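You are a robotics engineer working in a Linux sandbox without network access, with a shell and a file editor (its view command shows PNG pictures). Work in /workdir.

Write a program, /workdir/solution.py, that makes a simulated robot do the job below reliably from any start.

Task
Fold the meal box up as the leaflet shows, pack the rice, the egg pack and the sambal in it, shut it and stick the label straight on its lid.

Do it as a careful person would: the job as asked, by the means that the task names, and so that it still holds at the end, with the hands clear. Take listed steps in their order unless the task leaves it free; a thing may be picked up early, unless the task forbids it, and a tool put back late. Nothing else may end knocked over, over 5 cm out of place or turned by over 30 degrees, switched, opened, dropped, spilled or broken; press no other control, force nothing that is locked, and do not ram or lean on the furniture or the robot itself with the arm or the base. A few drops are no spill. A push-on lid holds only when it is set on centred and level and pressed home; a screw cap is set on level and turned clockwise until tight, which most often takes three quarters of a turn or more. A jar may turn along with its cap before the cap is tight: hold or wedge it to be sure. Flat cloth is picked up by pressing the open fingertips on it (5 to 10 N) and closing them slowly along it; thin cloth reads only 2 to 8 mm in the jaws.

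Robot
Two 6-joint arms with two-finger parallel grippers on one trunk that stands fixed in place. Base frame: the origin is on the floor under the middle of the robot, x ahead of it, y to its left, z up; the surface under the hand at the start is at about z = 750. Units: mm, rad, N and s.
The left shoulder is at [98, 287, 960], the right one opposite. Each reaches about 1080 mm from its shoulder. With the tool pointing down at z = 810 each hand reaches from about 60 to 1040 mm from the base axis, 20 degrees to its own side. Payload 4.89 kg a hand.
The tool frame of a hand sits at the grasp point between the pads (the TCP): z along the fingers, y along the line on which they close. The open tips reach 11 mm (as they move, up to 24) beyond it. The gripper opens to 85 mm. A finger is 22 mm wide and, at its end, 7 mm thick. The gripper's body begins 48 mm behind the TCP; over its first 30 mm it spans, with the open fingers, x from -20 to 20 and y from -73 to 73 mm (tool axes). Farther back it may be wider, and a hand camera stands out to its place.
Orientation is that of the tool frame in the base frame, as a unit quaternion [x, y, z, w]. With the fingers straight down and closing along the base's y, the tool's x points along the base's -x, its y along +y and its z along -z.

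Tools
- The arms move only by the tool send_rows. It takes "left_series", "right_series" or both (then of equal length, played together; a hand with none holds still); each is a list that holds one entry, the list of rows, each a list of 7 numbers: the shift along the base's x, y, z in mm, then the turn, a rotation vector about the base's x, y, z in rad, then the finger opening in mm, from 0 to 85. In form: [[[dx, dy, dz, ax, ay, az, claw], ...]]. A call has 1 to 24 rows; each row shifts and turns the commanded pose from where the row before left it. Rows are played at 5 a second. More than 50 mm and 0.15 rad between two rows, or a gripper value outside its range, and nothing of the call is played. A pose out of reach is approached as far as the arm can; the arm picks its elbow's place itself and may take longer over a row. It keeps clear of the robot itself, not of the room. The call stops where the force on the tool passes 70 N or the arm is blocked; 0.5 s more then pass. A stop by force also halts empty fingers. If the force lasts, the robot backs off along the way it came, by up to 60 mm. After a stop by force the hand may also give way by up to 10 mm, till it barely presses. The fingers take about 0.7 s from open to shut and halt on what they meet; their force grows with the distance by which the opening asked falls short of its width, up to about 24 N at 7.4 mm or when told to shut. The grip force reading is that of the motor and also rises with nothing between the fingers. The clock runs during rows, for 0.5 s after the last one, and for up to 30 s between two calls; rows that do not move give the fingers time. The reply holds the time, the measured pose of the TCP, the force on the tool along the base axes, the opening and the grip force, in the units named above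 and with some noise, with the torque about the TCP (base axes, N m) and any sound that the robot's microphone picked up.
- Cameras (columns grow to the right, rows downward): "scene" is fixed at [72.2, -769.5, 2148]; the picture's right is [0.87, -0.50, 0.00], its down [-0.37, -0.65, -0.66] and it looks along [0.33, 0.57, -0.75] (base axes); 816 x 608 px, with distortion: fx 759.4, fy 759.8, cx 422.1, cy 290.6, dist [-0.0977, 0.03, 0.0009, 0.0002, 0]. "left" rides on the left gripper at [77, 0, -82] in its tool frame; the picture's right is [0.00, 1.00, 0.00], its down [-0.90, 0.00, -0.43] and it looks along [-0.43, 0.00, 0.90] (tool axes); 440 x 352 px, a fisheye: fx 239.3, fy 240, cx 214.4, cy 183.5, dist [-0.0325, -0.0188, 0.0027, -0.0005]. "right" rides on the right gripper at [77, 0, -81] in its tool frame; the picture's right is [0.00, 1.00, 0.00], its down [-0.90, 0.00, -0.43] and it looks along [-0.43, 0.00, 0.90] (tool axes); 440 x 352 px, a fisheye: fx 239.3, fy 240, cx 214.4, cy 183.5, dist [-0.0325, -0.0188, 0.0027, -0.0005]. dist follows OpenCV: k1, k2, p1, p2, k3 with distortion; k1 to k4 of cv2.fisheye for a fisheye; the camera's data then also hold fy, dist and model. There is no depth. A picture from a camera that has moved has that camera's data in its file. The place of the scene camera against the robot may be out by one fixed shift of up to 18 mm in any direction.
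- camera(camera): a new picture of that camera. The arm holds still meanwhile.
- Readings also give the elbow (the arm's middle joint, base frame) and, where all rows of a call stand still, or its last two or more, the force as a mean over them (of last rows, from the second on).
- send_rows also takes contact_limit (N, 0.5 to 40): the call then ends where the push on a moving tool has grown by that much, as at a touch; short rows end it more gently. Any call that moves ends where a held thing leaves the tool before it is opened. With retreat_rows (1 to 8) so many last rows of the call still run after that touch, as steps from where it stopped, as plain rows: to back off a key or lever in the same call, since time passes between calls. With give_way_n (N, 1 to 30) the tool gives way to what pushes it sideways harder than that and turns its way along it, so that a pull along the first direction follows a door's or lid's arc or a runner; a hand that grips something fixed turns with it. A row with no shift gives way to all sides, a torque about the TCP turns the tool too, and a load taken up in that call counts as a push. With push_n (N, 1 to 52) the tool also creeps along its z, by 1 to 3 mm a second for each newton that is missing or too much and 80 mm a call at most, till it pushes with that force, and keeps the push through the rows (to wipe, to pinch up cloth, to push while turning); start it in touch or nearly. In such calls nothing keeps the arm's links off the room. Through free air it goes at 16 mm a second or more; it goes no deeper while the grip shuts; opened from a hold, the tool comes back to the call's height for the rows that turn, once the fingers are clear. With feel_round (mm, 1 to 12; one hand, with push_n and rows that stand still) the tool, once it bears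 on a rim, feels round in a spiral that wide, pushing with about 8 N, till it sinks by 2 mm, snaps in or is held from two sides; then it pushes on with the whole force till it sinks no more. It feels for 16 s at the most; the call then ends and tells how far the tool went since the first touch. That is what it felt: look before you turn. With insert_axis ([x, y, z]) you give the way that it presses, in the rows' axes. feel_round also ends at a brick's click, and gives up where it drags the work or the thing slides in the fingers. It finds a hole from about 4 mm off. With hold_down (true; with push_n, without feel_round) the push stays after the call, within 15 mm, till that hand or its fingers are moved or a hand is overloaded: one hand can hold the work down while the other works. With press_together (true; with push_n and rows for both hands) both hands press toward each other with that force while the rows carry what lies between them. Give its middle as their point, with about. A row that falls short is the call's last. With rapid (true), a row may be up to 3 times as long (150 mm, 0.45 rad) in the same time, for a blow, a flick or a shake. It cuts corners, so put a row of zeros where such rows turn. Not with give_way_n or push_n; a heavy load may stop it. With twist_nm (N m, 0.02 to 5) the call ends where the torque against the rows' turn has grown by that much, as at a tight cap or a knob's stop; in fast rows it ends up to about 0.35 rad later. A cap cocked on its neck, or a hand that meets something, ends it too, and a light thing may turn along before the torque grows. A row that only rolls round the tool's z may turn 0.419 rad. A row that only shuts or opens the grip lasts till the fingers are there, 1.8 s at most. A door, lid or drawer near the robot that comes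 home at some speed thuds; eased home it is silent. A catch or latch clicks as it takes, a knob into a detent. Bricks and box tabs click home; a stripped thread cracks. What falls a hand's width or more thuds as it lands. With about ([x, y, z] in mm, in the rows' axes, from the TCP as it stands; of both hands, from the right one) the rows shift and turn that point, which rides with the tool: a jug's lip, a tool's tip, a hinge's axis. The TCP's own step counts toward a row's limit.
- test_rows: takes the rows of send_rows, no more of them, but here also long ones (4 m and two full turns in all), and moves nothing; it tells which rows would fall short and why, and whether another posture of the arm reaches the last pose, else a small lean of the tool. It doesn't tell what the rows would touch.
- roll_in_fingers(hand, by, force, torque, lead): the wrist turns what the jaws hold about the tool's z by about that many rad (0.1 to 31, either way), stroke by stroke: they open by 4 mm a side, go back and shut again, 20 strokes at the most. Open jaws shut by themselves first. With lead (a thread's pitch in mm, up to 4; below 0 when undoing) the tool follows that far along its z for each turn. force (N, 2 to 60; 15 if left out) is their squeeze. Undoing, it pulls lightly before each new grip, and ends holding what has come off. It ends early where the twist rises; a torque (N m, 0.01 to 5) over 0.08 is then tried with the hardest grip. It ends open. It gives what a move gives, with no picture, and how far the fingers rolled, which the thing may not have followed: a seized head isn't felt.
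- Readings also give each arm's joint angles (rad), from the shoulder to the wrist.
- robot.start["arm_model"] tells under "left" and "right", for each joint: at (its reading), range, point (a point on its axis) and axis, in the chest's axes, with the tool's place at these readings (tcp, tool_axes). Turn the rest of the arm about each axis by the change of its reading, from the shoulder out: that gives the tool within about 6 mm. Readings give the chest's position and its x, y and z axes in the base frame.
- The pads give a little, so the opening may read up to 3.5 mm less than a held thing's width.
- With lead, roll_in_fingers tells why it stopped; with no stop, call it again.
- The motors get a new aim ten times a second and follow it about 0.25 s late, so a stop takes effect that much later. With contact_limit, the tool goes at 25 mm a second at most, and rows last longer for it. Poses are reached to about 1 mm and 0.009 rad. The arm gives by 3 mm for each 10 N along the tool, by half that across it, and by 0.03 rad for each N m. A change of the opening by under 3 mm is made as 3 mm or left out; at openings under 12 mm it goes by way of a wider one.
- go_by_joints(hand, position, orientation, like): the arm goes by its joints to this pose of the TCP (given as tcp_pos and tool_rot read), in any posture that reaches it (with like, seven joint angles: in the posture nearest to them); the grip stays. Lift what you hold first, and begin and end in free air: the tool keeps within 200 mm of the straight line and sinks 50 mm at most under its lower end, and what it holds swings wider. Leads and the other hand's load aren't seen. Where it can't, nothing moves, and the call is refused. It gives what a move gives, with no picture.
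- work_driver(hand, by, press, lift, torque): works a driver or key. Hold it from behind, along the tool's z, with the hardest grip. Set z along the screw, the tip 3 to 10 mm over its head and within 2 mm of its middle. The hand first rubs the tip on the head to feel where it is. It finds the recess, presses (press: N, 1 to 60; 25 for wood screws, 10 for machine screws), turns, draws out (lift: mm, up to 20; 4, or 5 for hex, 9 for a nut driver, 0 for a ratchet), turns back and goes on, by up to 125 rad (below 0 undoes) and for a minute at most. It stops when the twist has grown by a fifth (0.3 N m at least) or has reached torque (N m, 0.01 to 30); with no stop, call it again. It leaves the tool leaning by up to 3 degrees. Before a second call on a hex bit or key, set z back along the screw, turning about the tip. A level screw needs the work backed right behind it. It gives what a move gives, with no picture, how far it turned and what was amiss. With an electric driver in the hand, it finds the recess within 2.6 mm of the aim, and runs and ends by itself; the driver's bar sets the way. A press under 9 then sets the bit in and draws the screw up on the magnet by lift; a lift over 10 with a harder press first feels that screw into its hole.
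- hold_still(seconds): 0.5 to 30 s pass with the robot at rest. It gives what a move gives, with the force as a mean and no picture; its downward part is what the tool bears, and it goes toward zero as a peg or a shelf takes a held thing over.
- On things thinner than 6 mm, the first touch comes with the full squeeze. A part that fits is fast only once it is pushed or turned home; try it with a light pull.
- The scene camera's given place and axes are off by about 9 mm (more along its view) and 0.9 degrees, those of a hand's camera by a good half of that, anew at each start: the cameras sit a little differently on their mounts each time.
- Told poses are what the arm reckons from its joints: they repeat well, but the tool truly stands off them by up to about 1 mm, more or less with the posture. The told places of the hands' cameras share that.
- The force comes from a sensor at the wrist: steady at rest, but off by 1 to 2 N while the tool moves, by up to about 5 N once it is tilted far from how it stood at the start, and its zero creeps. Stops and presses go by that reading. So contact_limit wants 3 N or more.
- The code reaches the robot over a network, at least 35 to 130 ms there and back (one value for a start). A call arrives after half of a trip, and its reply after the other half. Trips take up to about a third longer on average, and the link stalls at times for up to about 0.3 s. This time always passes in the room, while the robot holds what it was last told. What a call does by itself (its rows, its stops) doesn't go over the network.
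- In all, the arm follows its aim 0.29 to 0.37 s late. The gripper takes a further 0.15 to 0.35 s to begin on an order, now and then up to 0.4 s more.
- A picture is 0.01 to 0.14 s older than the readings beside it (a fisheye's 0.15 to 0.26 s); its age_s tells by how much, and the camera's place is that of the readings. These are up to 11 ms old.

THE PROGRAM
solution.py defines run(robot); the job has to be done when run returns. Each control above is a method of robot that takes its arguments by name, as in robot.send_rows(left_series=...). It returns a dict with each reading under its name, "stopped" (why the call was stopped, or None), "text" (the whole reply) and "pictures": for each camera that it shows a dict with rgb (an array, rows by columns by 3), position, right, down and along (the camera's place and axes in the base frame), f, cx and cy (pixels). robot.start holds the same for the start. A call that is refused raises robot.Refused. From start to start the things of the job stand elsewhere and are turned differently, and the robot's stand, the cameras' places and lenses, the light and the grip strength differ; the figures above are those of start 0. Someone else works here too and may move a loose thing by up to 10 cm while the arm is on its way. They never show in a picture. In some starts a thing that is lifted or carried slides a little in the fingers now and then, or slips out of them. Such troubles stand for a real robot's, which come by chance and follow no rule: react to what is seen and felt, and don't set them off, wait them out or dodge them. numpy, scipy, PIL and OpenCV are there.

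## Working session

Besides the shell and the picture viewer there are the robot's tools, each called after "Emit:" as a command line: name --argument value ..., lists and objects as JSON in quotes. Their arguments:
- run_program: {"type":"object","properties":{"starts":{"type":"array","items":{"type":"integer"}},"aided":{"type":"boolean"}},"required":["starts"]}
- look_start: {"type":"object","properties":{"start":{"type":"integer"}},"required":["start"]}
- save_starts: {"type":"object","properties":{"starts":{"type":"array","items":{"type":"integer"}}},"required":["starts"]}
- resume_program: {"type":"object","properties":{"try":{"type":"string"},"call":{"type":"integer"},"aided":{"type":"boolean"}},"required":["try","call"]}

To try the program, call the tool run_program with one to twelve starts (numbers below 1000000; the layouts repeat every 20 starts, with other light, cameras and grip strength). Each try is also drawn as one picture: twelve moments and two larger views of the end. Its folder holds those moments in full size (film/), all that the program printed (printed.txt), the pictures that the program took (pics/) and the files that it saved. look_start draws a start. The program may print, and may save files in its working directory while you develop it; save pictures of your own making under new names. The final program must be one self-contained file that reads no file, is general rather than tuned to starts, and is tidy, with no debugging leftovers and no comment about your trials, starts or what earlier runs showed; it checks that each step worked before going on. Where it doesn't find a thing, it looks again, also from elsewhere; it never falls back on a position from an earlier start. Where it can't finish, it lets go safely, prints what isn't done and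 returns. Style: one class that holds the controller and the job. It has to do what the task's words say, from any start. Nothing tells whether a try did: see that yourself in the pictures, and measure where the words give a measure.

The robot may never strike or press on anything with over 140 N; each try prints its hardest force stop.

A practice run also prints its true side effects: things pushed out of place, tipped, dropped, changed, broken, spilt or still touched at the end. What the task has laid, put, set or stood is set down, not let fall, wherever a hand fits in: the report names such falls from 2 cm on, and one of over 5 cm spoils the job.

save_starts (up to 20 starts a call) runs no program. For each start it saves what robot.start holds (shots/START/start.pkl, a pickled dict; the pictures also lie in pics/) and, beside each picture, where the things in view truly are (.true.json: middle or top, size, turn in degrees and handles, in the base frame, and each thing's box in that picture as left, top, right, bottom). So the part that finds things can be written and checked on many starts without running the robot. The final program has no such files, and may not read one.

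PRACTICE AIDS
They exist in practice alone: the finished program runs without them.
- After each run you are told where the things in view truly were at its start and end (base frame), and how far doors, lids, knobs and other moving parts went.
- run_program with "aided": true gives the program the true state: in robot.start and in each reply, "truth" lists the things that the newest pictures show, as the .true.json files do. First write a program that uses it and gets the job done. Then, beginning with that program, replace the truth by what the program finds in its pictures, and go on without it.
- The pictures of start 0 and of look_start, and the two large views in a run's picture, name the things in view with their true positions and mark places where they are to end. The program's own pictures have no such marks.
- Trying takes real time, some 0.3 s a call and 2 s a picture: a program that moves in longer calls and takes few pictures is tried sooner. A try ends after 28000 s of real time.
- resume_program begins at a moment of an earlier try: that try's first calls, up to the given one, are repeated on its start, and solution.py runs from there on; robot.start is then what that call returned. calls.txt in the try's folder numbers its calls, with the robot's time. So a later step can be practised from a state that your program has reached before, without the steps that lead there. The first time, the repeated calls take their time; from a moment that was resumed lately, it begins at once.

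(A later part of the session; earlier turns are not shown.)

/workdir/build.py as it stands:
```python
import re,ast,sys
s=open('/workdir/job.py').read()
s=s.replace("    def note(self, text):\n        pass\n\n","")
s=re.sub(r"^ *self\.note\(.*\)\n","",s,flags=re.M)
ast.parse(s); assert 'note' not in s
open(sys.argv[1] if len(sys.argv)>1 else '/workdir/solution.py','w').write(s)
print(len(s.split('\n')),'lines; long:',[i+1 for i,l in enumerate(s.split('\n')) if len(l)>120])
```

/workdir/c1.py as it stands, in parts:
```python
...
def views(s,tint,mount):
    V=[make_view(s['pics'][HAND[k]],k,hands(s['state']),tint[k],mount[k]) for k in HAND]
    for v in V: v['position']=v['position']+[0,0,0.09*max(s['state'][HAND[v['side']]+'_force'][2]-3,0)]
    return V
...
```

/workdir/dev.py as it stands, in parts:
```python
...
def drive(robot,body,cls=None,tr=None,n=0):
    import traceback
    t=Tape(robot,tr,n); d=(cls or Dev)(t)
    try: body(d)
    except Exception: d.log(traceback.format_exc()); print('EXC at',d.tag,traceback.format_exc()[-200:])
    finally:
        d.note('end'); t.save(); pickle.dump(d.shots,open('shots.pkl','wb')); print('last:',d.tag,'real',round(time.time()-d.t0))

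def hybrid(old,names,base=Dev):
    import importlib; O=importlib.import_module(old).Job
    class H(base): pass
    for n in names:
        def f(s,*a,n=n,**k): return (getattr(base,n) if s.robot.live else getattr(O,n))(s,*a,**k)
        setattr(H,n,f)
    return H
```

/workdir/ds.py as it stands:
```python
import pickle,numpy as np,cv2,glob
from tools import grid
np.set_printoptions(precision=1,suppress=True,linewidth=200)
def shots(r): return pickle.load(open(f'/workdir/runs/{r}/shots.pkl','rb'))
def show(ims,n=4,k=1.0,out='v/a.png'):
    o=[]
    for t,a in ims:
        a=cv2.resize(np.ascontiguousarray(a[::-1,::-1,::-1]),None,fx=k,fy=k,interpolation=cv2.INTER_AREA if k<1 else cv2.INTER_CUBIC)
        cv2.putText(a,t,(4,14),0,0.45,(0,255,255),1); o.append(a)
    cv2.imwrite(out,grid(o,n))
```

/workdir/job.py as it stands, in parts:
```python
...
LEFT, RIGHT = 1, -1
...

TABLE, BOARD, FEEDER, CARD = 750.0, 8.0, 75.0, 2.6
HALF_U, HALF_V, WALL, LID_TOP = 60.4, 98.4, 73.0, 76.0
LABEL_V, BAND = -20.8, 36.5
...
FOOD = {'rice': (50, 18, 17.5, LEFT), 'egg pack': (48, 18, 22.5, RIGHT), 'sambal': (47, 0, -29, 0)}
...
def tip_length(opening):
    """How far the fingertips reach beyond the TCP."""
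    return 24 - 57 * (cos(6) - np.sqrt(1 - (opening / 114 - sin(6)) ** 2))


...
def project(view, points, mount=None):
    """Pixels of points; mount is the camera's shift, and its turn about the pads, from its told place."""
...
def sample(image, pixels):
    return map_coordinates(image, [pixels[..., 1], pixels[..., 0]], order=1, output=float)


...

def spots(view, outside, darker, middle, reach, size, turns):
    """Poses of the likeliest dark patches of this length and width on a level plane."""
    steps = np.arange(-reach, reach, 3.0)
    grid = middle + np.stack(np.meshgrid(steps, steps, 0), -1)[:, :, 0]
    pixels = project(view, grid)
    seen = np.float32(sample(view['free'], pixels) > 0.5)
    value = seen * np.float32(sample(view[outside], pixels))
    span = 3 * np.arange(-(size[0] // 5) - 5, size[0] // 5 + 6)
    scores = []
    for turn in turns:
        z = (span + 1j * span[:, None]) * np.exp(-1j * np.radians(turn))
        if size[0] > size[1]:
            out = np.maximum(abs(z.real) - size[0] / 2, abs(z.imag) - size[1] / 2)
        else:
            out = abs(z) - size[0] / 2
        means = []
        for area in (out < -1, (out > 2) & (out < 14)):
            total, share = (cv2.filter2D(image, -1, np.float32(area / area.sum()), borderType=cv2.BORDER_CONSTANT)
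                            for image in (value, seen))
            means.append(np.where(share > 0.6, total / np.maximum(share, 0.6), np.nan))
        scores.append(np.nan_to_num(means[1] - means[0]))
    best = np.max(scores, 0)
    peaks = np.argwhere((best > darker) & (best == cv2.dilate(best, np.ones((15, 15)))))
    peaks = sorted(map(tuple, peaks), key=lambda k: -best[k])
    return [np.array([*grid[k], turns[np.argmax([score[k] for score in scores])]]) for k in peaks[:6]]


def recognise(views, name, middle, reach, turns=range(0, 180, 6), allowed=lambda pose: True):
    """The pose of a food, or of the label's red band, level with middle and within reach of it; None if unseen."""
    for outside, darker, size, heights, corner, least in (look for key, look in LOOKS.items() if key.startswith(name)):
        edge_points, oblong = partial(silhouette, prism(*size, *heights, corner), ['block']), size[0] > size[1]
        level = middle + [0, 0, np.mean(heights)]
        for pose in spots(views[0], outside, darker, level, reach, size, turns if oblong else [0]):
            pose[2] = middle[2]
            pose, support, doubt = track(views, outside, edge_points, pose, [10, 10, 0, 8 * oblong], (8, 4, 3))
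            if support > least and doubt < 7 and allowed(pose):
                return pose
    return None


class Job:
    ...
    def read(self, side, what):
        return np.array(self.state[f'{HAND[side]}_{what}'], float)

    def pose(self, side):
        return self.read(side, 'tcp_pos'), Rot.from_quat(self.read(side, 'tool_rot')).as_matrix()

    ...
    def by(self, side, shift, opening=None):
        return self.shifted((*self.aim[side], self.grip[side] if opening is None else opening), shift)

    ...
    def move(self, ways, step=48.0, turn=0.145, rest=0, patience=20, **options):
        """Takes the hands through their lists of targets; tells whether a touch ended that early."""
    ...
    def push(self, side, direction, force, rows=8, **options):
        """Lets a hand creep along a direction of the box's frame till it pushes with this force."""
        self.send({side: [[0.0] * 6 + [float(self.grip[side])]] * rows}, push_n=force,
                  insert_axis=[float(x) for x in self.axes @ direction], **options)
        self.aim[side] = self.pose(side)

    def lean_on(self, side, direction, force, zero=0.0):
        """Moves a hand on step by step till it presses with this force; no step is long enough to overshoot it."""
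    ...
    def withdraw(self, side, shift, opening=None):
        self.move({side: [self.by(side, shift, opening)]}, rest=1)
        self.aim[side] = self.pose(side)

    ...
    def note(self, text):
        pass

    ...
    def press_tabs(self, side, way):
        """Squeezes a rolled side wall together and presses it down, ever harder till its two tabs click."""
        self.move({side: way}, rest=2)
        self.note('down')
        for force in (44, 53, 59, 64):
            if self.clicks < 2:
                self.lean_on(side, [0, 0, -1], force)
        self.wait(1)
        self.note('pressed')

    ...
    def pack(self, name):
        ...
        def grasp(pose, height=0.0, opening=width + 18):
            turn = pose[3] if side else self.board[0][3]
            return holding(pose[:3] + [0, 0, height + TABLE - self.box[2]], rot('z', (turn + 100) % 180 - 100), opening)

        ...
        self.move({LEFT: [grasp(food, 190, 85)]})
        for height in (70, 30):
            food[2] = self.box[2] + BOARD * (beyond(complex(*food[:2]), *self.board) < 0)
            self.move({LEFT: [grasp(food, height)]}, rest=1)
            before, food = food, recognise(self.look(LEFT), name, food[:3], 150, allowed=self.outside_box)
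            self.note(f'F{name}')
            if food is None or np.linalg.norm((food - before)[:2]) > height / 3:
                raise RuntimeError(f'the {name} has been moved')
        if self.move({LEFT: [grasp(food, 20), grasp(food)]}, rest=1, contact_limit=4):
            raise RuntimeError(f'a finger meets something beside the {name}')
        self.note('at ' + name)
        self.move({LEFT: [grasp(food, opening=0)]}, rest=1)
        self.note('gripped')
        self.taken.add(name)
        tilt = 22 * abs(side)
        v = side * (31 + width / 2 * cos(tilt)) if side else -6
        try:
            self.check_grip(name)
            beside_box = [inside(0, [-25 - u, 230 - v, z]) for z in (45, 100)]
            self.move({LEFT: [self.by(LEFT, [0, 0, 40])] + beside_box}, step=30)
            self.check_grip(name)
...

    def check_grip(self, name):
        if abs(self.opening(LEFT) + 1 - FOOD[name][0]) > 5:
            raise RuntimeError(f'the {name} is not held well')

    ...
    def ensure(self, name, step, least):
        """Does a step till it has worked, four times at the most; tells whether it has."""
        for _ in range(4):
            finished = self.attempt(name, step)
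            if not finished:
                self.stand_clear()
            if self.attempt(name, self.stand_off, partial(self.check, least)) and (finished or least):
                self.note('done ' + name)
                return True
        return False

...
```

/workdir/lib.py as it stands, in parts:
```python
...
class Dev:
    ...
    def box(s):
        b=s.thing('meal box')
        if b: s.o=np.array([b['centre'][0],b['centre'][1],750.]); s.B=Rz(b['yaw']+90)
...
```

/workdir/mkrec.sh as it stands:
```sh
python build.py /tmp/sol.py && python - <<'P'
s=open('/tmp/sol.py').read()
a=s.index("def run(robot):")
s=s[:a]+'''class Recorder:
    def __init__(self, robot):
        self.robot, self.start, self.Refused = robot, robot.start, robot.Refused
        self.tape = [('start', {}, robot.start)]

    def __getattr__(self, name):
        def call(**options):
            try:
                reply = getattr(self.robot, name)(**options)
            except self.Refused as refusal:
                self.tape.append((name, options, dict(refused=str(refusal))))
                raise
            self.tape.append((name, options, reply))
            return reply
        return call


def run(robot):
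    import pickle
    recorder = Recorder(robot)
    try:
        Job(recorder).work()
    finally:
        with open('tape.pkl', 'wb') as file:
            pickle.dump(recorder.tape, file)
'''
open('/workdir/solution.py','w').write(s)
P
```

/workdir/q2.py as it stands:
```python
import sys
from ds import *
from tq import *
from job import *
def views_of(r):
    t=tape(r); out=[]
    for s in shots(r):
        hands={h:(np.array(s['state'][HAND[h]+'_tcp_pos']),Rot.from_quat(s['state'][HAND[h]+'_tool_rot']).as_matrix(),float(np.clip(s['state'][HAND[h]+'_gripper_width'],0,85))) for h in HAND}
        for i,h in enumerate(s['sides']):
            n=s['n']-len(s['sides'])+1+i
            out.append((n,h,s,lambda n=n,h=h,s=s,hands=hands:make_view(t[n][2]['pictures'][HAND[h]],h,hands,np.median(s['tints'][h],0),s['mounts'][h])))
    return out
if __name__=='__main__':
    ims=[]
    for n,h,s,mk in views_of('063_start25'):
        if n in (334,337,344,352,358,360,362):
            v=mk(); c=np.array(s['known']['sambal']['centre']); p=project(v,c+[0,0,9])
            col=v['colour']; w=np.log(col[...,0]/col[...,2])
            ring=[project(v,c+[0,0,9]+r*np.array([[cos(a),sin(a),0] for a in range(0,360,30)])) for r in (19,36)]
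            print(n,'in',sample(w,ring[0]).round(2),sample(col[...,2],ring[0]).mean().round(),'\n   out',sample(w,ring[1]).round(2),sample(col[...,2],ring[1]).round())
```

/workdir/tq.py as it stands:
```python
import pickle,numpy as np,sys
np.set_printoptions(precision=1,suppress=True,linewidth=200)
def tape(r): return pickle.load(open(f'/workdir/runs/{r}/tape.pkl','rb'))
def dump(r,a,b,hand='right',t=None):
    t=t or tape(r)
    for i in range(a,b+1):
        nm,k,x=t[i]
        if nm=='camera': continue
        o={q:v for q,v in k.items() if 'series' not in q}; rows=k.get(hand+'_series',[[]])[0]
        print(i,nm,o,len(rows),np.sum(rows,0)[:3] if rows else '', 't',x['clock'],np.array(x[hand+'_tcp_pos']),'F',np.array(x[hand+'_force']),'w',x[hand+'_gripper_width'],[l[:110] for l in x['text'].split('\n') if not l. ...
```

```bash
cd /workdir; python - <<'P'
s=open('job.py').read()
def rep(a,b):
    global s
    assert s.count(a)==1,a
    s=s.replace(a,b)
rep('''        for force in (44, 53, 59, 64):
            if self.clicks < 2:
''','''        self.lean_on(side, [0, 0, -1], 55)
        for force in (60, 64):
            if self.clicks < 2:
''')
rep('''def spots(view, outside, darker, middle, reach, size, turns):
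    """Poses of the likeliest dark patches of this length and width on a level plane."""
    steps = np.arange(-reach, reach, 3.0)
    grid = middle + np.stack(np.meshgrid(steps, steps, 0), -1)[:, :, 0]
    pixels = project(view, grid)
    seen = np.float32(sample(view['free'], pixels) > 0.5)
    value = seen * np.float32(sample(view[outside], pixels))
''','''def from_above(view, image, middle, reach, spacing):
    """A grid of points on a level plane, which of them show, and the values of an image there."""
    steps = np.arange(-reach, reach, spacing)
    grid = middle + np.stack(np.meshgrid(steps, steps, 0), -1)[:, :, 0]
    pixels = project(view, grid)
    seen = np.float32(sample(view['free'], pixels) > 0.5)
    return grid, seen, seen * np.float32(sample(view[image], pixels))


def red_words(view, middle, reach):
    """Places of the red patches on a level plane that have the size of the word on the sambal's lid."""
    grid, seen, value = from_above(view, 'not red', middle, reach, 1.0)
    red = cv2.morphologyEx(np.uint8(seen - value > 0.25), cv2.MORPH_CLOSE, np.ones((5, 5)))
    for patch in cv2.findContours(red, cv2.RETR_EXTERNAL, cv2.CHAIN_APPROX_SIMPLE)[0]:
        place, size, _ = cv2.minAreaRect(patch)
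        if 24 < max(size) < 46 and 7 < min(size) < 18:
            yield grid[0, 0] + [*place, 0]


def spots(view, outside, darker, middle, reach, size, turns):
    """Poses of the likeliest dark patches of this length and width on a level plane."""
    grid, seen, value = from_above(view, outside, middle, reach, 3.0)
''')
rep('''            if support > least and doubt < 7 and allowed(pose):
                return pose
    return None
''','''            if support > least and doubt < 7 and allowed(pose):
                return pose
    words = red_words(views[0], middle + [0, 0, FOOD_HEIGHT], reach) if name == 'sambal' else []
    return next(filter(allowed, (np.array([x, y, middle[2], 0]) for x, y, _ in words)), None)
''')
rep('''TABLE, BOARD, FEEDER, CARD = 750.0, 8.0, 75.0, 2.6
''','''TABLE, BOARD, FEEDER, CARD, FOOD_HEIGHT = 750.0, 8.0, 75.0, 2.6, 19.0
''')
rep('''        if self.move({LEFT: [grasp(food, 20), grasp(food)]}, rest=1, contact_limit=4):
            raise RuntimeError(f'a finger meets something beside the {name}')
        self.note('at ' + name)
        self.move({LEFT: [grasp(food, opening=0)]}, rest=1)
''','''        touched = self.move({LEFT: [grasp(food, 20), grasp(food)]}, rest=1, contact_limit=4)
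        short = touched * (self.pose(LEFT)[0][2] - grasp(food)[0][2] + 1)
        if short > 6:
            self.draw_aside(name, food)
            raise RuntimeError(f'a finger meets something beside the {name}')
        self.note('at ' + name)
        self.move({LEFT: [grasp(food, short, 0)]}, rest=1)
''')
rep('''    def check_grip(self, name):
''','''    def draw_aside(self, name, food):
        """Slides a food away from its neighbour, or toward the board's middle, with the fingertips on its top."""
        others = [recognise(self.views, other, food[:3], 90) for other in FOOD if other != name]
        away = min((food - other for other in others if other is not None),
                   key=lambda d: np.hypot(*d[:2]), default=self.board[0] - food)
        r = self.aim[LEFT][1]
        shift = 20 * np.sign(away[:3] @ r[:, 1]) * r[:, 1]
        over = food[:3] + [0, 0, TABLE - self.box[2] + FOOD_HEIGHT + 8] - r[:, 2] * tip_length(0)
        self.move({LEFT: [self.by(LEFT, [0, 0, 25])]})
        self.move({LEFT: [(over + [0, 0, 15], r, 0), (over, r, 0)]}, rest=2)
        self.push(LEFT, [0, 0, -1], 5)
        self.note('on food')
        self.move({LEFT: [self.by(LEFT, shift @ self.axes)]}, step=2, rest=1)
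        self.note('drawn')
        self.withdraw(LEFT, [0, 0, 30])

    def check_grip(self, name):
''')
rep('''four times at the most; tells whether it has."""
        for _ in range(4):''','''six times at the most; tells whether it has."""
        for _ in range(6):''')
open('job.py','w').write(s)
P
cat > q9.py <<'P'
from q2 import *
import job,sys,glob,os
from multiprocessing import Pool
def one(run):
    out=[]
    for n,h,s,mk in views_of(run):
        if h!=LEFT or not (24<n<30 or n>290): continue
        c=np.array(s['known']['sambal']['centre']) if s['known'] else np.array([572,389,767.])
        if not s['known'] and n<380: continue
        if np.hypot(*(c[:2]-s['box'][:2]))<100 and s['shape'].get('left wing'): break
        if not s['sides']==(LEFT,) and s['state']['left_tcp_pos'][1]>s['box'][1]+100: continue
        v=mk(); z=c[2]-9.5+s['box'][2]-750
        es=[(np.hypot(*(p[:2]-c[:2])),p) for p in red_words(v,np.array([620,280,z+19]),330)]
        px=project(v,c); vis=sample(v['free'],px[None])[0]>0.5
        if es: out+=[f"{e:.0f}" if e<15 else f'BAD{n}{p[:2].round()}' for e,p in es]
        elif vis: out.append(f"{n}:-")
    return run[-3:]+' '+' '.join(out)
runs=[os.path.basename(d) for d in sorted(glob.glob('runs/063_*'))]+['073_start415']
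with Pool(6) as p: print('\n'.join(p.map(one,runs,1)))
P
OMP_NUM_THREADS=1 timeout 570 python q9.py
cat > solution.py <<'P'
import sys; sys.path.insert(0,'/workdir')
from dev import *
def body(d):
    steps=list(d.steps())
    for st in steps:
        if not d.ensure(*st) or st[0]=='pack the sambal': break
def run(robot): drive(robot,body,hybrid('job_073',['press_tabs']),tr='073_start413',n=344)
P
```

```text
t21 1 0 1 2 2 BAD311[347. 275.] 3 1 1 2 2 1 1 0 366:-
t24 2 3 2 3 5 2 1 3 3 3 2 1 2 2
t25 3 3 2 3 4 3 2 2 4 3 2 1 355:- 358:- 360:- 362:- 371:- 374:- 376:- 378:- 387:- 390:- 392:- 394:-
t28 1 1 1 2 2 2 1 1 1 2 1 1 1 1 1 2
t32 1 1 2 2 3 1 2 2 2 2 1 1 351:- 0
t34 3 3 4 2 2 342:- 3 1 1 364:- 4 0 3 386:-
t35 3 2
t37 1 1 1 1 1 1 1 2 1 0 0 3 1 1 1 1
t42 0 0 1 1 300:- 0 1 1 1 0 1 1
t43 2 2
t47 2 1 1 2 2 3 1 2 1 3 1 3 2 377:-
t58 2 2 2 2 3 3 2 1 1 2 2 2 1 402:-
415 4 1 1 0 4 1 1 0 4 2 1 1
```

Emit:
resume_program --try "073_start413" --call 344 --aided true

```text
start 413: the program ran to its end; ended at 670 s after 79 calls; force stops 0; side effects: none; picture: runs/074_start413/film.png
truly, at the start (base frame, mm): meal box middle [404.0, 126.0, 751.0], turned -97.0 degrees; rice middle [576.0, 403.0, 768.0], turned -91.0 degrees; meal box inside top [408.0, 126.0, 753.0], turned -97.0 degrees; egg pack middle [661.0, 401.0, 768.0], turned -91.0 degrees; sambal middle [741.0, 399.0, 767.0], turned -91.0 degrees; label middle [600.0, -230.0, 825.0], turned -116.0 degrees; meal box right lid wing middle [582.0, -10.0, 751.0], turned to 0.0 degrees (shut 90.0, open 0.0); meal box right back ear middle [485.0, -6.0, 751.0], turned to 0.0 degrees (shut 90.0, open 0.0); meal box lid middle [595.0, 104.0, 751.0], turned to -0.0 degrees (shut 90.0, open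 0.0); meal box back wall middle [500.0, 115.0, 751.0], turned to -0.0 degrees (shut 90.0, open 0.0); meal box tuck flap middle [686.0, 94.0, 751.0], turned to -0.0 degrees (shut 90.0, open 0.0); meal box left inner wall middle [428.0, 339.0, 751.0], turned to 0.0 degrees (shut 90.0, open 0.0); meal board middle [666.0, 401.0, 765.0], turned -91.0 degrees; meal box right outer wall middle [388.0, -8.0, 751.0], turned to -0.0 degrees (shut 90.0, open 0.0); meal box right wall top middle [384.0, -48.0, 751.0], turned to 0.0 degrees (shut 90.0, open 0.0); meal box right inner wall middle [379.0, -87.0, 751.0], turned to 0.0 degrees (shut 90.0, open 0.0)
truly, at the end (base frame, mm): meal box middle [516.0, 40.0, 751.0], turned -95.0 degrees; rice middle [540.0, 92.0, 763.0], turned -6.0 degrees; meal box inside top [520.0, 40.0, 753.0], turned -95.0 degrees; egg pack middle [530.0, -13.0, 763.0], turned -6.0 degrees; sambal middle [489.0, 38.0, 762.0], turned -97.0 degrees; label middle [600.0, -230.0, 825.0], turned -116.0 degrees; meal box right lid wing middle [564.0, -79.0, 883.0], turned to 0.8 degrees (shut 90.0, open 0.0); meal box left lid wing middle [586.0, 149.0, 883.0], turned to 0.1 degrees (shut 90.0, open 0.0); meal box right wall top middle [507.0, -55.0, 824.0], turned to 91.3 degrees (shut 90.0, open 0.0); meal box left wall top middle [525.0, 135.0, 824.0], turned to 92.5 degrees (shut 90.0, open 0.0); meal box right outer wall middle [507.0, -58.0, 788.0], turned to 89.6 degrees (shut 90.0, open 0.0); meal box left outer wall middle [526.0, 138.0, 788.0], turned to 89.6 degrees (shut 90.0, open 0.0); meal box tuck flap middle [570.0, 35.0, 975.0], turned to 0.5 degrees (shut 90.0, open 0.0); meal box right inner wall middle [508.0, -51.0, 788.0], turned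 to 88.1 degrees (shut 90.0, open 0.0); meal box left inner wall middle [525.0, 131.0, 788.0], turned to 87.0 degrees (shut 90.0, open 0.0); label feeder middle [634.0, -246.0, 787.0], turned -116.0 degrees
truly, parts that move: meal box right lid wing turns from 90 (shut) to 0 (open) degrees: 0 at the start, 0 to 10 on the way, 0.8 at the end; meal box right back ear turns from 90 (shut) to 0 (open) degrees: 0 at the start, -39.5 to 150.4 on the way, 89.5 at the end; meal box lid turns from 90 (shut) to 0 (open) degrees: -0 at the start, -0 to 16.9 on the way, 3.3 at the end; meal box back wall turns from 90 (shut) to 0 (open) degrees: -0 at the start, -0 to 151.6 on the way, 89.3 at the end; meal box tuck flap turns from 90 (shut) to 0 (open) degrees: -0 at the start, -0.6 to 1.4 on the way, 0.5 at the end; meal box left inner wall turns from 90 (shut) to 0 (open) degrees: 0 at the start, 0 to 135.7 on the way, 87 at the end; meal box right outer wall turns from 90 (shut) to 0 (open) degrees: -0 at the start, -0 to 90.4 on the way, 89.6 at the end; meal box right wall top turns from 90 (shut) to 0 (open) degrees: 0 at the start, -0.6 to 92.2 on the way, 91.3 at the end
Trouble (pack the rice): the rice has been moved
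Trouble (pack the rice): a finger meets something beside the rice
last: end real 158
```

```bash
cd /workdir; cut -c1-200 runs/074_start413/log.txt | head -20; sed -i "s/tr='073_start413',n=344/tr='073_start415',n=389/" solution.py
```

```text
Frice #344 t=532 |l [48.4 384.9 49.] F[0 0 1] w68 | 
on food #348 t=555 <egg err[5.7 -0.2] 1.1> <samb None> |l [48.5 383.8 30.7] F[0 0 3] w0 | Rtop=91 Rout=90 Rfe=90 Rin=88 Rbe=90 lid=3
drawn #349 t=558 |l [29.3 383. 30.5] F[2 0 4] w0 | rice[584. 417. 768. -91. 0.]
aborted a finger meets something beside the rice #350 t=559 |l [28.2 382.6 60.2] F[0 0 1] w0 | 
Frice #362 t=576 L0.95/2 <rice err[-1.1 1.1] -0.2> <rice err[-0.4 0.2] -0.7> |l [32.2 383.7 89.5] F[0 0 1] w68 | 
Frice #364 t=578 <rice err[-0.2 0.7] -1.3> |l [32.5 382.8 49.] F[0 0 1] w68 | 
at rice #365 t=580 |l [32.7 383. 19.4] F[0 0 1] w68 | Lout=90
gripped #366 t=582 |l [32.9 381. 13.2] F[0 0 4] w48 | rice[585. 417. 768. -92. 0.]
placed #371 t=594 L0.72/2 |l [19.6 51.9 16.9] F[-1 0 0] w48 | Lin=87 Lbe=90 Ltop=92 B=89 Lfe=90 F=89 rice[18.2 50. 21. 0.4 22.]
packed #373 t=598 |l [-40.3 0.2 190.2] F[0 1 0] w85 | rice[17.1 50.9 13. 0.4 0.]
done pack the rice #379 t=603 L0.98/1 <rice err[0.4 0.4] 0.3> L0.99/1 | 
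Fegg pack #384 t=611 <egg err[-1.6 0.1] -2.6> <egg err[-0.4 -1.3] 0.6> |l [108.6 371.9 88.7] F[0 0 1] w66 | 
Fegg pack #386 t=613 <egg err[-0.6 -1.3] 1.0> |l [109.4 370.2 48.9] F[0 0 1] w66 | 
at egg pack #387 t=615 |l [109.2 370.4 19.] F[0 0 2] w66 | 
gripped #388 t=617 |l [109.4 368.3 13.] F[0 0 2] w48 | egg [660. 401. 768. -91. 0.]
placed #393 t=629 L0.95/1 |l [21.7 -52.1 17.1] F[0 0 0] w48 | egg [18.1 -50.2 22. -0.7 22.]
packed #395 t=634 |l [-40.2 0.2 190.1] F[-1 1 0] w85 | egg [18.3 -52.2 13. -0.7 0.]
done pack the egg pack #401 t=638 L0.98/1 <egg err[2.1 0.2] 0.1> L0.98/1 | 
Fsambal #406 t=645 <samb err[-2.7 0.8] 0.0> <samb err[-1.3 0.7] 0.0> |l [187.7 378.3 88.5] F[0 0 1] w65 | 
Fsambal #408 t=646 <samb err[-2.1 0.6] 0.0> |l [189. 378.7 49.1] F[-1 0 0] w65 | 
```

Emit:
resume_program --try "073_start415" --call 389 --aided true

```text
start 415: the program ran to its end; ended at 681 s after 17 calls; force stops 0; side effects: none; picture: runs/075_start415/film.png
truly, at the start (base frame, mm): meal box middle [546.0, 10.0, 751.0], turned -82.0 degrees; rice middle [755.0, 400.0, 768.0], turned 80.0 degrees; meal box inside top [550.0, 10.0, 753.0], turned -82.0 degrees; egg pack middle [671.0, 415.0, 768.0], turned 80.0 degrees; sambal middle [593.0, 429.0, 767.0], turned 80.0 degrees; label middle [631.0, -329.0, 825.0], turned -74.0 degrees; meal box right outer wall middle [564.0, -124.0, 751.0], turned to -0.0 degrees (shut 90.0, open 0.0); meal box right back ear middle [657.0, -98.0, 751.0], turned to 0.0 degrees (shut 90.0, open 0.0); meal box back wall middle [642.0, 23.0, 751.0], turned to -0.0 degrees (shut 90.0, open 0.0); meal box right wall top middle [570.0, -164.0, 751.0], turned to 0.0 degrees (shut 90.0, open 0.0); meal box right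 front ear middle [468.0, -124.0, 751.0], turned to -0.0 degrees (shut 90.0, open 0.0); meal box right inner wall middle [575.0, -202.0, 751.0], turned to 0.0 degrees (shut 90.0, open 0.0); meal box front wall middle [450.0, -4.0, 751.0], turned to 0.0 degrees (shut 90.0, open 0.0); meal box right lid wing middle [752.0, -77.0, 751.0], turned to 0.0 degrees (shut 90.0, open 0.0); meal box lid middle [737.0, 36.0, 751.0], turned to -0.0 degrees (shut 90.0, open 0.0); meal box left back ear middle [624.0, 144.0, 751.0], turned to 0.0 degrees (shut 90.0, open 0.0)
truly, at the end (base frame, mm): meal box middle [533.0, 38.0, 751.0], turned -89.0 degrees; rice middle [551.0, 90.0, 763.0], turned 0.0 degrees; meal box inside top [537.0, 38.0, 753.0], turned -89.0 degrees; egg pack middle [558.0, -11.0, 763.0], turned 2.0 degrees; sambal middle [505.0, 31.0, 762.0], turned 102.0 degrees; label middle [631.0, -329.0, 825.0], turned -74.0 degrees; meal box right lid wing middle [593.0, -76.0, 883.0], turned to -0.0 degrees (shut 90.0, open 0.0); meal box left lid wing middle [588.0, 153.0, 883.0], turned to 0.8 degrees (shut 90.0, open 0.0); meal box right wall top middle [535.0, -58.0, 824.0], turned to 92.3 degrees (shut 90.0, open 0.0); meal box left wall top middle [532.0, 133.0, 824.0], turned to 93.0 degrees (shut 90.0, open 0.0); meal box right outer wall middle [535.0, -61.0, 788.0], turned to 89.6 degrees (shut 90.0, open 0.0); meal box left outer wall middle [532.0, 136.0, 788.0], turned to 89.6 degrees (shut 90.0, open 0.0); meal box tuck flap middle [586.0, 39.0, 975.0], turned to -1.3 degrees (shut 90.0, open 0.0); meal box right inner wall middle [535.0, -54.0, 788.0], turned to 87.2 degrees (shut 90.0, open 0.0); meal box left inner wall middle [532.0, 129.0,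 788.0], turned to 86.4 degrees (shut 90.0, open 0.0); label feeder middle [667.0, -319.0, 787.0], turned -74.0 degrees
truly, parts that move: meal box right outer wall turns from 90 (shut) to 0 (open) degrees: -0 at the start, -0.3 to 90.3 on the way, 89.6 at the end; meal box right back ear turns from 90 (shut) to 0 (open) degrees: 0 at the start, -39 to 150.5 on the way, 89.5 at the end; meal box back wall turns from 90 (shut) to 0 (open) degrees: -0 at the start, -0 to 151.4 on the way, 89.3 at the end; meal box right wall top turns from 90 (shut) to 0 (open) degrees: 0 at the start, -0.6 to 93.1 on the way, 92.3 at the end; meal box right front ear turns from 90 (shut) to 0 (open) degrees: -0 at the start, -29.3 to 152.2 on the way, 89.5 at the end; meal box right inner wall turns from 90 (shut) to 0 (open) degrees: 0 at the start, 0 to 135.9 on the way, 87.2 at the end; meal box front wall turns from 90 (shut) to 0 (open) degrees: 0 at the start, 0 to 149.1 on the way, 89.3 at the end; meal box right lid wing turns from 90 (shut) to 0 (open) degrees: 0 at the start, 0 to 0 on the way, -0 at the end
Trouble (pack the sambal): the sambal is not held well
last: end real 49
```

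```bash
cd /workdir; cp job.py job_076.py; sh mkrec.sh; python -c "import solution"
```

```text
1415 lines; long: []
```

Emit:
run_program --starts '[505,508,509,511,512,513,514,515,516,518,503,507]'

```text
start 505: the program ran to its end; ended at 793 s after 512 calls; force stops 0; side effects: none; picture: runs/076_start505/film.png
truly, at the start (base frame, mm): meal box middle [585.0, 34.0, 751.0], turned -77.0 degrees; rice middle [791.0, 365.0, 768.0], turned 69.0 degrees; meal box inside top [589.0, 35.0, 753.0], turned -77.0 degrees; egg pack middle [712.0, 396.0, 768.0], turned 69.0 degrees; sambal middle [637.0, 425.0, 767.0], turned 69.0 degrees; label middle [692.0, -321.0, 825.0], turned -104.0 degrees; label feeder middle [728.0, -330.0, 787.0], turned -104.0 degrees; meal box right inner wall middle [635.0, -174.0, 751.0], turned to 0.0 degrees (shut 90.0, open 0.0); meal box right wall top middle [626.0, -136.0, 751.0], turned to 0.0 degrees (shut 90.0, open 0.0); meal box right outer wall middle [617.0, -97.0, 751.0], turned to -0.0 degrees (shut 90.0, open 0.0); meal box right back ear middle [707.0, -62.0, 751.0], turned to 0.0 degrees (shut 90.0, open 0.0); meal box right front ear middle [521.0, -107.0, 751.0], turned to -0.0 degrees (shut 90.0, open 0.0); meal box right lid wing middle [799.0, -32.0, 751.0], turned to 0.0 degrees (shut 90.0, open 0.0); meal box left inner wall middle [535.0, 242.0, 751.0], turned to 0.0 degrees (shut 90.0, open 0.0); meal board middle [707.0, 398.0, 765.0], turned 69.0 degrees; meal box left wall top middle [544.0, 204.0, 751.0], turned to 0.0 degrees (shut 90.0, open 0.0)
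truly, at the end (base frame, mm): label middle [590.0, 30.0, 824.0], turned -88.0 degrees; meal box right wall top middle [594.0, -44.0, 824.0], turned to 93.3 degrees (shut 90.0, open 0.0); meal box left wall top middle [584.0, 146.0, 824.0], turned to 92.7 degrees (shut 90.0, open 0.0); meal box right outer wall middle [594.0, -48.0, 788.0], turned to 89.6 degrees (shut 90.0, open 0.0); meal box left outer wall middle [583.0, 149.0, 788.0], turned to 89.6 degrees (shut 90.0, open 0.0); meal box left lid wing middle [586.0, 138.0, 795.0], turned to 89.2 degrees (shut 90.0, open 0.0); meal box right inner wall middle [593.0, -41.0, 788.0], turned to 86.1 degrees (shut 90.0, open 0.0); meal box left inner wall middle [584.0, 142.0, 788.0], turned to 86.8 degrees (shut 90.0, open 0.0); label feeder middle [728.0, -330.0, 787.0], turned -104.0 degrees; meal board middle [707.0, 398.0, 765.0], turned 69.0 degrees; meal box lid middle [589.0, 51.0, 822.0], turned to 91.5 degrees (shut 90.0, open 0.0); meal box front wall middle [528.0, 47.0, 788.0], turned to 89.4 degrees (shut 90.0, open 0.0)
truly, parts that move: meal box right inner wall turns from 90 (shut) to 0 (open) degrees: 0 at the start, 0 to 135.7 on the way, 86.1 at the end; meal box right wall top turns from 90 (shut) to 0 (open) degrees: 0 at the start, -0.7 to 94.6 on the way, 93.3 at the end; meal box right outer wall turns from 90 (shut) to 0 (open) degrees: -0 at the start, -0.3 to 90.3 on the way, 89.6 at the end; meal box right back ear turns from 90 (shut) to 0 (open) degrees: 0 at the start, -38.9 to 148.9 on the way, 89.6 at the end; meal box right front ear turns from 90 (shut) to 0 (open) degrees: -0 at the start, -28 to 153.5 on the way, 89.5 at the end; meal box right lid wing turns from 90 (shut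) to 0 (open) degrees: 0 at the start, 0 to 149.8 on the way, 89.2 at the end; meal box left inner wall turns from 90 (shut) to 0 (open) degrees: 0 at the start, 0 to 135.3 on the way, 86.8 at the end; meal box left wall top turns from 90 (shut) to 0 (open) degrees: 0 at the start, -0.6 to 94.5 on the way, 92.7 at the end
The label lies 1 mm and 1.0 degrees from its place.
The box is packed, shut and labelled.

start 508: the program ran to its end; ended at 766 s after 503 calls; force stops 0; side effects: none; picture: runs/076_start508/film.png
truly, at the start (base frame, mm): meal box middle [515.0, 74.0, 751.0], turned -90.0 degrees; rice middle [590.0, 389.0, 768.0], turned -111.0 degrees; meal box inside top [519.0, 74.0, 753.0], turned -90.0 degrees; egg pack middle [669.0, 359.0, 768.0], turned -111.0 degrees; sambal middle [744.0, 330.0, 767.0], turned -111.0 degrees; label middle [596.0, -317.0, 825.0], turned -68.0 degrees; meal box right inner wall middle [513.0, -140.0, 751.0], turned to 0.0 degrees (shut 90.0, open 0.0); meal box right wall top middle [514.0, -101.0, 751.0], turned to 0.0 degrees (shut 90.0, open 0.0); meal box right outer wall middle [514.0, -61.0, 751.0], turned to -0.0 degrees (shut 90.0, open 0.0); meal board middle [674.0, 357.0, 765.0], turned -111.0 degrees; meal box right back ear middle [610.0, -49.0, 751.0], turned to 0.0 degrees (shut 90.0, open 0.0); label feeder middle [630.0, -303.0, 787.0], turned -68.0 degrees; meal box right front ear middle [418.0, -48.0, 751.0], turned to -0.0 degrees (shut 90.0, open 0.0); meal box right lid wing middle [706.0, -41.0, 751.0], turned to 0.0 degrees (shut 90.0, open 0.0); meal box left inner wall middle [516.0, 288.0, 751.0], turned to 0.0 degrees (shut 90.0, open 0.0); meal box back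 wall middle [612.0, 73.0, 751.0], turned to -0.0 degrees (shut 90.0, open 0.0)
truly, at the end (base frame, mm): label middle [516.0, 1.0, 824.0], turned -97.0 degrees; meal box left wall top middle [527.0, 116.0, 824.0], turned to 92.5 degrees (shut 90.0, open 0.0); meal box right wall top middle [507.0, -73.0, 824.0], turned to 93.0 degrees (shut 90.0, open 0.0); meal box left outer wall middle [528.0, 120.0, 788.0], turned to 89.6 degrees (shut 90.0, open 0.0); meal box right outer wall middle [507.0, -76.0, 788.0], turned to 89.6 degrees (shut 90.0, open 0.0); meal box left inner wall middle [527.0, 113.0, 788.0], turned to 86.9 degrees (shut 90.0, open 0.0); meal box right inner wall middle [507.0, -69.0, 788.0], turned to 86.4 degrees (shut 90.0, open 0.0); label feeder middle [630.0, -303.0, 787.0], turned -68.0 degrees; meal board middle [674.0, 357.0, 765.0], turned -111.0 degrees; meal box lid middle [518.0, 22.0, 822.0], turned to 91.5 degrees (shut 90.0, open 0.0); meal box front wall middle [457.0, 28.0, 788.0], turned to 89.4 degrees (shut 90.0, open 0.0); meal box tuck flap middle [460.0, 28.0, 787.0], turned to 88.1 degrees (shut 90.0, open 0.0)
truly, parts that move: meal box right inner wall turns from 90 (shut) to 0 (open) degrees: 0 at the start, 0 to 136.1 on the way, 86.4 at the end; meal box right wall top turns from 90 (shut) to 0 (open) degrees: 0 at the start, -0.6 to 94.4 on the way, 93 at the end; meal box right outer wall turns from 90 (shut) to 0 (open) degrees: -0 at the start, -0.3 to 90.3 on the way, 89.6 at the end; meal box right back ear turns from 90 (shut) to 0 (open) degrees: 0 at the start, -40.4 to 151.3 on the way, 89.6 at the end; meal box right front ear turns from 90 (shut) to 0 (open) degrees: -0 at the start, -30.7 to 153.6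 on the way, 89.5 at the end; meal box right lid wing turns from 90 (shut) to 0 (open) degrees: 0 at the start, -0.1 to 149.8 on the way, 89.2 at the end; meal box left inner wall turns from 90 (shut) to 0 (open) degrees: 0 at the start, 0 to 135.8 on the way, 86.9 at the end; meal box back wall turns from 90 (shut) to 0 (open) degrees: -0 at the start, -0 to 151.8 on the way, 90.8 at the end
The label lies 1 mm and 0.6 degrees from its place.
The box is packed, shut and labelled.

start 509: the program ran to its end; ended at 823 s after 520 calls; force stops 0; side effects: none; picture: runs/076_start509/film.png
truly, at the start (base frame, mm): meal box middle [561.0, -30.0, 751.0], turned -74.0 degrees; rice middle [478.0, 290.0, 768.0], turned -58.0 degrees; meal box inside top [565.0, -29.0, 753.0], turned -74.0 degrees; egg pack middle [550.0, 335.0, 768.0], turned -58.0 degrees; sambal middle [618.0, 377.0, 767.0], turned -58.0 degrees; label middle [641.0, -390.0, 825.0], turned -103.0 degrees; meal board middle [555.0, 337.0, 765.0], turned -58.0 degrees; meal box left inner wall middle [503.0, 176.0, 751.0], turned to 0.0 degrees (shut 90.0, open 0.0); meal box right wall top middle [608.0, -198.0, 751.0], turned to 0.0 degrees (shut 90.0, open 0.0); meal box right inner wall middle [619.0, -236.0, 751.0], turned to 0.0 degrees (shut 90.0, open 0.0); meal box right outer wall middle [598.0, -160.0, 751.0], turned to -0.0 degrees (shut 90.0, open 0.0); meal box left wall top middle [514.0, 138.0, 751.0], turned to 0.0 degrees (shut 90.0, open 0.0); meal box right front ear middle [502.0, -173.0, 751.0], turned to -0.0 degrees (shut 90.0, open 0.0); meal box right back ear middle [686.0, -122.0, 751.0], turned to 0.0 degrees (shut 90.0, open 0.0); meal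 box left outer wall middle [525.0, 100.0, 751.0], turned to -0.0 degrees (shut 90.0, open 0.0); label feeder middle [677.0, -399.0, 787.0], turned -103.0 degrees
truly, at the end (base frame, mm): label middle [562.0, -35.0, 824.0], turned -90.0 degrees; meal box right wall top middle [563.0, -108.0, 824.0], turned to 93.1 degrees (shut 90.0, open 0.0); meal box left wall top middle [561.0, 83.0, 824.0], turned to 92.3 degrees (shut 90.0, open 0.0); meal box right outer wall middle [563.0, -111.0, 788.0], turned to 89.6 degrees (shut 90.0, open 0.0); meal box left outer wall middle [561.0, 86.0, 788.0], turned to 89.6 degrees (shut 90.0, open 0.0); meal box left lid wing middle [562.0, 75.0, 795.0], turned to 89.2 degrees (shut 90.0, open 0.0); meal box right inner wall middle [563.0, -104.0, 788.0], turned to 86.3 degrees (shut 90.0, open 0.0); meal box left inner wall middle [561.0, 79.0, 788.0], turned to 87.1 degrees (shut 90.0, open 0.0); meal board middle [555.0, 337.0, 765.0], turned -58.0 degrees; label feeder middle [677.0, -399.0, 787.0], turned -103.0 degrees; meal box lid middle [562.0, -12.0, 822.0], turned to 91.5 degrees (shut 90.0, open 0.0); meal box front wall middle [501.0, -13.0, 788.0], turned to 89.4 degrees (shut 90.0, open 0.0)
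truly, parts that move: meal box left inner wall turns from 90 (shut) to 0 (open) degrees: 0 at the start, -0.1 to 135.8 on the way, 87.1 at the end; meal box right wall top turns from 90 (shut) to 0 (open) degrees: 0 at the start, -0.4 to 94.4 on the way, 93.1 at the end; meal box right inner wall turns from 90 (shut) to 0 (open) degrees: 0 at the start, 0 to 137.2 on the way, 86.3 at the end; meal box right outer wall turns from 90 (shut) to 0 (open) degrees: -0 at the start, -0.3 to 90.3 on the way, 89.6 at the end; meal box left wall top turns from 90 (shut) to 0 (open) degrees: 0 at the start, -0.7 to 94.4 on the way, 92.3 at the end; meal box right front ear turns from 90 (shut) to 0 (open) degrees: -0 at the start, -10.4 to 151 on the way, 89.5 at the end; meal box right back ear turns from 90 (shut) to 0 (open) degrees: 0 at the start, -40 to 148.1 on the way, 89.6 at the end; meal box left outer wall turns from 90 (shut) to 0 (open) degrees: -0 at the start, -0.1 to 90.3 on the way, 89.6 at the end
Trouble (pack the egg pack): the egg pack is not held well
The label lies 2 mm and 1.0 degrees from its place.
The box is packed, shut and labelled.

start 511: the program ran to its end; ended at 818 s after 546 calls; force stops 0; side effects: none; picture: runs/076_start511/film.png
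truly, at the start (base frame, mm): meal box middle [505.0, -77.0, 751.0], turned -127.0 degrees; rice middle [556.0, 254.0, 768.0], turned 48.0 degrees; meal box inside top [508.0, -80.0, 753.0], turned -127.0 degrees; egg pack middle [492.0, 311.0, 768.0], turned 48.0 degrees; sambal middle [432.0, 364.0, 767.0], turned 48.0 degrees; label middle [624.0, -431.0, 825.0], turned -84.0 degrees; meal box back wall middle [583.0, -135.0, 751.0], turned to -0.0 degrees (shut 90.0, open 0.0); meal board middle [489.0, 314.0, 765.0], turned 48.0 degrees; meal box right back ear middle [509.0, -232.0, 751.0], turned to 0.0 degrees (shut 90.0, open 0.0); meal box right outer wall middle [424.0, -186.0, 751.0], turned to -0.0 degrees (shut 90.0, open 0.0); meal box lid middle [659.0, -192.0, 751.0], turned to -0.0 degrees (shut 90.0, open 0.0); meal box right lid wing middle [591.0, -284.0, 751.0], turned to 0.0 degrees (shut 90.0, open 0.0); meal box right wall top middle [400.0, -218.0, 751.0], turned to 0.0 degrees (shut 90.0, open 0.0); meal box left inner wall middle [633.0, 94.0, 751.0], turned to 0.0 degrees (shut 90.0, open 0.0); meal box left back ear middle [655.0, -36.0, 751.0], turned to 0.0 degrees (shut 90.0, open 0.0); meal box front wall middle [427.0, -20.0, 751.0], turned to 0.0 degrees (shut 90.0, open 0.0)
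truly, at the end (base frame, mm): label middle [514.0, -131.0, 824.0], turned -91.0 degrees; meal box left wall top middle [517.0, -16.0, 825.0], turned to 86.1 degrees (shut 90.0, open 0.0); meal box right wall top middle [514.0, -206.0, 824.0], turned to 93.1 degrees (shut 90.0, open 0.0); meal box right outer wall middle [514.0, -210.0, 788.0], turned to 89.6 degrees (shut 90.0, open 0.0); meal box left outer wall middle [517.0, -13.0, 788.0], turned to 89.6 degrees (shut 90.0, open 0.0); meal box right lid wing middle [516.0, -198.0, 795.0], turned to 89.2 degrees (shut 90.0, open 0.0); meal box left inner wall middle [517.0, -20.0, 789.0], turned to 93.3 degrees (shut 90.0, open 0.0); meal box right inner wall middle [514.0, -202.0, 788.0], turned to 86.4 degrees (shut 90.0, open 0.0); label feeder middle [661.0, -427.0, 787.0], turned -84.0 degrees; meal box lid middle [516.0, -111.0, 822.0], turned to 91.5 degrees (shut 90.0, open 0.0); meal board middle [489.0, 314.0, 765.0], turned 48.0 degrees; meal box front wall middle [455.0, -110.0, 788.0], turned to 89.4 degrees (shut 90.0, open 0.0)
truly, parts that move: meal box back wall turns from 90 (shut) to 0 (open) degrees: -0 at the start, -0 to 152.9 on the way, 90.8 at the end; meal box right back ear turns from 90 (shut) to 0 (open) degrees: 0 at the start, -44.4 to 150.2 on the way, 89.6 at the end; meal box right outer wall turns from 90 (shut) to 0 (open) degrees: -0 at the start, -0.1 to 90.3 on the way, 89.6 at the end; meal box lid turns from 90 (shut) to 0 (open) degrees: -0 at the start, -0.6 to 91.5 on the way, 91.5 at the end; meal box right lid wing turns from 90 (shut) to 0 (open) degrees: 0 at the start, 0 to 150.5 on the way, 89.2 at the end; meal box right wall top turns from 90 (shut) to 0 (open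) degrees: 0 at the start, -0.5 to 94.4 on the way, 93.1 at the end; meal box left inner wall turns from 90 (shut) to 0 (open) degrees: 0 at the start, 0 to 136.1 on the way, 93.3 at the end; meal box left back ear turns from 90 (shut) to 0 (open) degrees: 0 at the start, -44.4 to 147.4 on the way, 89.6 at the end
The label lies 3 mm and 0.6 degrees from its place.
The box is packed, shut and labelled.

start 512: the program ran to its end; ended at 793 s after 516 calls; force stops 0; side effects: none; picture: runs/076_start512/film.png
truly, at the start (base frame, mm): meal box middle [535.0, 25.0, 751.0], turned -100.0 degrees; rice middle [653.0, 402.0, 768.0], turned 75.0 degrees; meal box inside top [539.0, 24.0, 753.0], turned -100.0 degrees; egg pack middle [571.0, 424.0, 768.0], turned 75.0 degrees; sambal middle [494.0, 445.0, 767.0], turned 75.0 degrees; label middle [678.0, -277.0, 825.0], turned -104.0 degrees; meal board middle [566.0, 426.0, 765.0], turned 75.0 degrees; meal box right outer wall middle [513.0, -108.0, 751.0], turned to -0.0 degrees (shut 90.0, open 0.0); meal box right back ear middle [609.0, -112.0, 751.0], turned to 0.0 degrees (shut 90.0, open 0.0); meal box right wall top middle [506.0, -148.0, 751.0], turned to 0.0 degrees (shut 90.0, open 0.0); meal box right inner wall middle [500.0, -186.0, 751.0], turned to 0.0 degrees (shut 90.0, open 0.0); meal box back wall middle [631.0, 9.0, 751.0], turned to -0.0 degrees (shut 90.0, open 0.0); meal box right front ear middle [421.0, -80.0, 751.0], turned to -0.0 degrees (shut 90.0, open 0.0); meal box right lid wing middle [706.0, -120.0, 751.0], turned to 0.0 degrees (shut 90.0, open 0.0); meal box front wall middle [440.0, 41.0, 751.0], turned to 0.0 degrees (shut 90.0, open 0.0);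 meal box lid middle [725.0, -7.0, 751.0], turned to -0.0 degrees (shut 90.0, open 0.0)
truly, at the end (base frame, mm): label middle [548.0, 31.0, 824.0], turned -90.0 degrees; meal box left wall top middle [548.0, 145.0, 825.0], turned to 87.2 degrees (shut 90.0, open 0.0); meal box right wall top middle [547.0, -45.0, 824.0], turned to 93.3 degrees (shut 90.0, open 0.0); meal box left outer wall middle [549.0, 149.0, 788.0], turned to 89.6 degrees (shut 90.0, open 0.0); meal box right outer wall middle [547.0, -49.0, 788.0], turned to 89.6 degrees (shut 90.0, open 0.0); meal box left lid wing middle [550.0, 137.0, 795.0], turned to 89.2 degrees (shut 90.0, open 0.0); meal box right lid wing middle [549.0, -37.0, 795.0], turned to 89.2 degrees (shut 90.0, open 0.0); meal box left inner wall middle [548.0, 141.0, 789.0], turned to 92.2 degrees (shut 90.0, open 0.0); meal box right inner wall middle [547.0, -41.0, 788.0], turned to 86.2 degrees (shut 90.0, open 0.0); meal board middle [566.0, 426.0, 765.0], turned 75.0 degrees; label feeder middle [714.0, -286.0, 787.0], turned -104.0 degrees; meal box lid middle [548.0, 50.0, 822.0], turned to 91.5 degrees (shut 90.0, open 0.0); meal box front wall middle [487.0, 51.0, 788.0], turned to 89.4 degrees (shut 90.0, open 0.0)
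truly, parts that move: meal box right outer wall turns from 90 (shut) to 0 (open) degrees: -0 at the start, -0 to 90.3 on the way, 89.6 at the end; meal box right back ear turns from 90 (shut) to 0 (open) degrees: 0 at the start, -40.2 to 147.1 on the way, 89.6 at the end; meal box right wall top turns from 90 (shut) to 0 (open) degrees: 0 at the start, -0.7 to 94.3 on the way, 93.3 at the end; meal box right inner wall turns from 90 (shut) to 0 (open) degrees: 0 at the start, 0 to 136.5 on the way, 86.2 at the end; meal box back wall turns from 90 (shut) to 0 (open) degrees: -0 at the start, -0 to 151.8 on the way, 90.8 at the end; meal box right front ear turns from 90 (shut) to 0 (open) degrees: -0 at the start, -10.4 to 151.5 on the way, 89.5 at the end; meal box right lid wing turns from 90 (shut) to 0 (open) degrees: 0 at the start, 0 to 149.7 on the way, 89.2 at the end; meal box front wall turns from 90 (shut) to 0 (open) degrees: 0 at the start, 0 to 148.7 on the way, 89.4 at the end
Trouble (pack the sambal): the sambal has been moved
The label lies 1 mm and 0.1 degrees from its place.
The box is packed, shut and labelled.

start 513: the program ran to its end; ended at 824 s after 523 calls; force stops 0; side effects: none; picture: runs/076_start513/film.png
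truly, at the start (base frame, mm): meal box middle [404.0, 126.0, 751.0], turned -97.0 degrees; rice middle [576.0, 403.0, 768.0], turned -91.0 degrees; meal box inside top [408.0, 126.0, 753.0], turned -97.0 degrees; egg pack middle [661.0, 401.0, 768.0], turned -91.0 degrees; sambal middle [741.0, 399.0, 767.0], turned -91.0 degrees; label middle [600.0, -230.0, 825.0], turned -116.0 degrees; meal box right lid wing middle [582.0, -10.0, 751.0], turned to 0.0 degrees (shut 90.0, open 0.0); meal box right back ear middle [485.0, -6.0, 751.0], turned to 0.0 degrees (shut 90.0, open 0.0); meal board middle [666.0, 401.0, 765.0], turned -91.0 degrees; label feeder middle [634.0, -246.0, 787.0], turned -116.0 degrees; meal box left inner wall middle [428.0, 339.0, 751.0], turned to 0.0 degrees (shut 90.0, open 0.0); meal box lid middle [595.0, 104.0, 751.0], turned to -0.0 degrees (shut 90.0, open 0.0); meal box right wall top middle [384.0, -48.0, 751.0], turned to 0.0 degrees (shut 90.0, open 0.0); meal box right outer wall middle [388.0, -8.0, 751.0], turned to -0.0 degrees (shut 90.0, open 0.0); meal box back wall middle [500.0, 115.0, 751.0], turned to -0.0 degrees (shut 90.0, open 0.0); meal box right inner wall middle [379.0, -87.0, 751.0], turned to 0.0 degrees (shut 90.0, open 0.0)
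truly, at the end (base frame, mm): label middle [513.0, 17.0, 824.0], turned -90.0 degrees; meal box right wall top middle [512.0, -55.0, 824.0], turned to 93.4 degrees (shut 90.0, open 0.0); meal box left wall top middle [511.0, 135.0, 824.0], turned to 92.5 degrees (shut 90.0, open 0.0); meal box right outer wall middle [512.0, -59.0, 788.0], turned to 89.6 degrees (shut 90.0, open 0.0); label feeder middle [633.0, -246.0, 787.0], turned -116.0 degrees; meal box right lid wing middle [513.0, -47.0, 795.0], turned to 89.2 degrees (shut 90.0, open 0.0); meal box left outer wall middle [511.0, 138.0, 788.0], turned to 89.6 degrees (shut 90.0, open 0.0); meal box left lid wing middle [513.0, 127.0, 795.0], turned to 89.2 degrees (shut 90.0, open 0.0); meal box right inner wall middle [512.0, -51.0, 788.0], turned to 86.1 degrees (shut 90.0, open 0.0); meal box left inner wall middle [511.0, 131.0, 788.0], turned to 86.9 degrees (shut 90.0, open 0.0); meal box lid middle [512.0, 40.0, 822.0], turned to 91.5 degrees (shut 90.0, open 0.0); meal board middle [666.0, 401.0, 765.0], turned -91.0 degrees; meal box front wall middle [450.0, 40.0, 788.0], turned to 89.4 degrees (shut 90.0, open 0.0)
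truly, parts that move: meal box right lid wing turns from 90 (shut) to 0 (open) degrees: 0 at the start, 0 to 147.7 on the way, 89.2 at the end; meal box right back ear turns from 90 (shut) to 0 (open) degrees: 0 at the start, -46.2 to 149.1 on the way, 89.6 at the end; meal box left inner wall turns from 90 (shut) to 0 (open) degrees: 0 at the start, 0 to 135.8 on the way, 86.9 at the end; meal box lid turns from 90 (shut) to 0 (open) degrees: -0 at the start, -2.1 to 91.5 on the way, 91.5 at the end; meal box right wall top turns from 90 (shut) to 0 (open) degrees: 0 at the start, -0.6 to 94.3 on the way, 93.4 at the end; meal box right outer wall turns from 90 (shut) to 0 (open) degrees: -0 at the start, -0 to 90.3 on the way, 89.6 at the end; meal box back wall turns from 90 (shut) to 0 (open) degrees: -0 at the start, -0 to 153.2 on the way, 90.8 at the end; meal box right inner wall turns from 90 (shut) to 0 (open) degrees: 0 at the start, 0 to 136.6 on the way, 86.1 at the end
The label lies 2 mm and 0.2 degrees from its place.
The box is packed, shut and labelled.

start 514: the program ran to its end; ended at 780 s after 495 calls; force stops 0; side effects: none; picture: runs/076_start514/film.png
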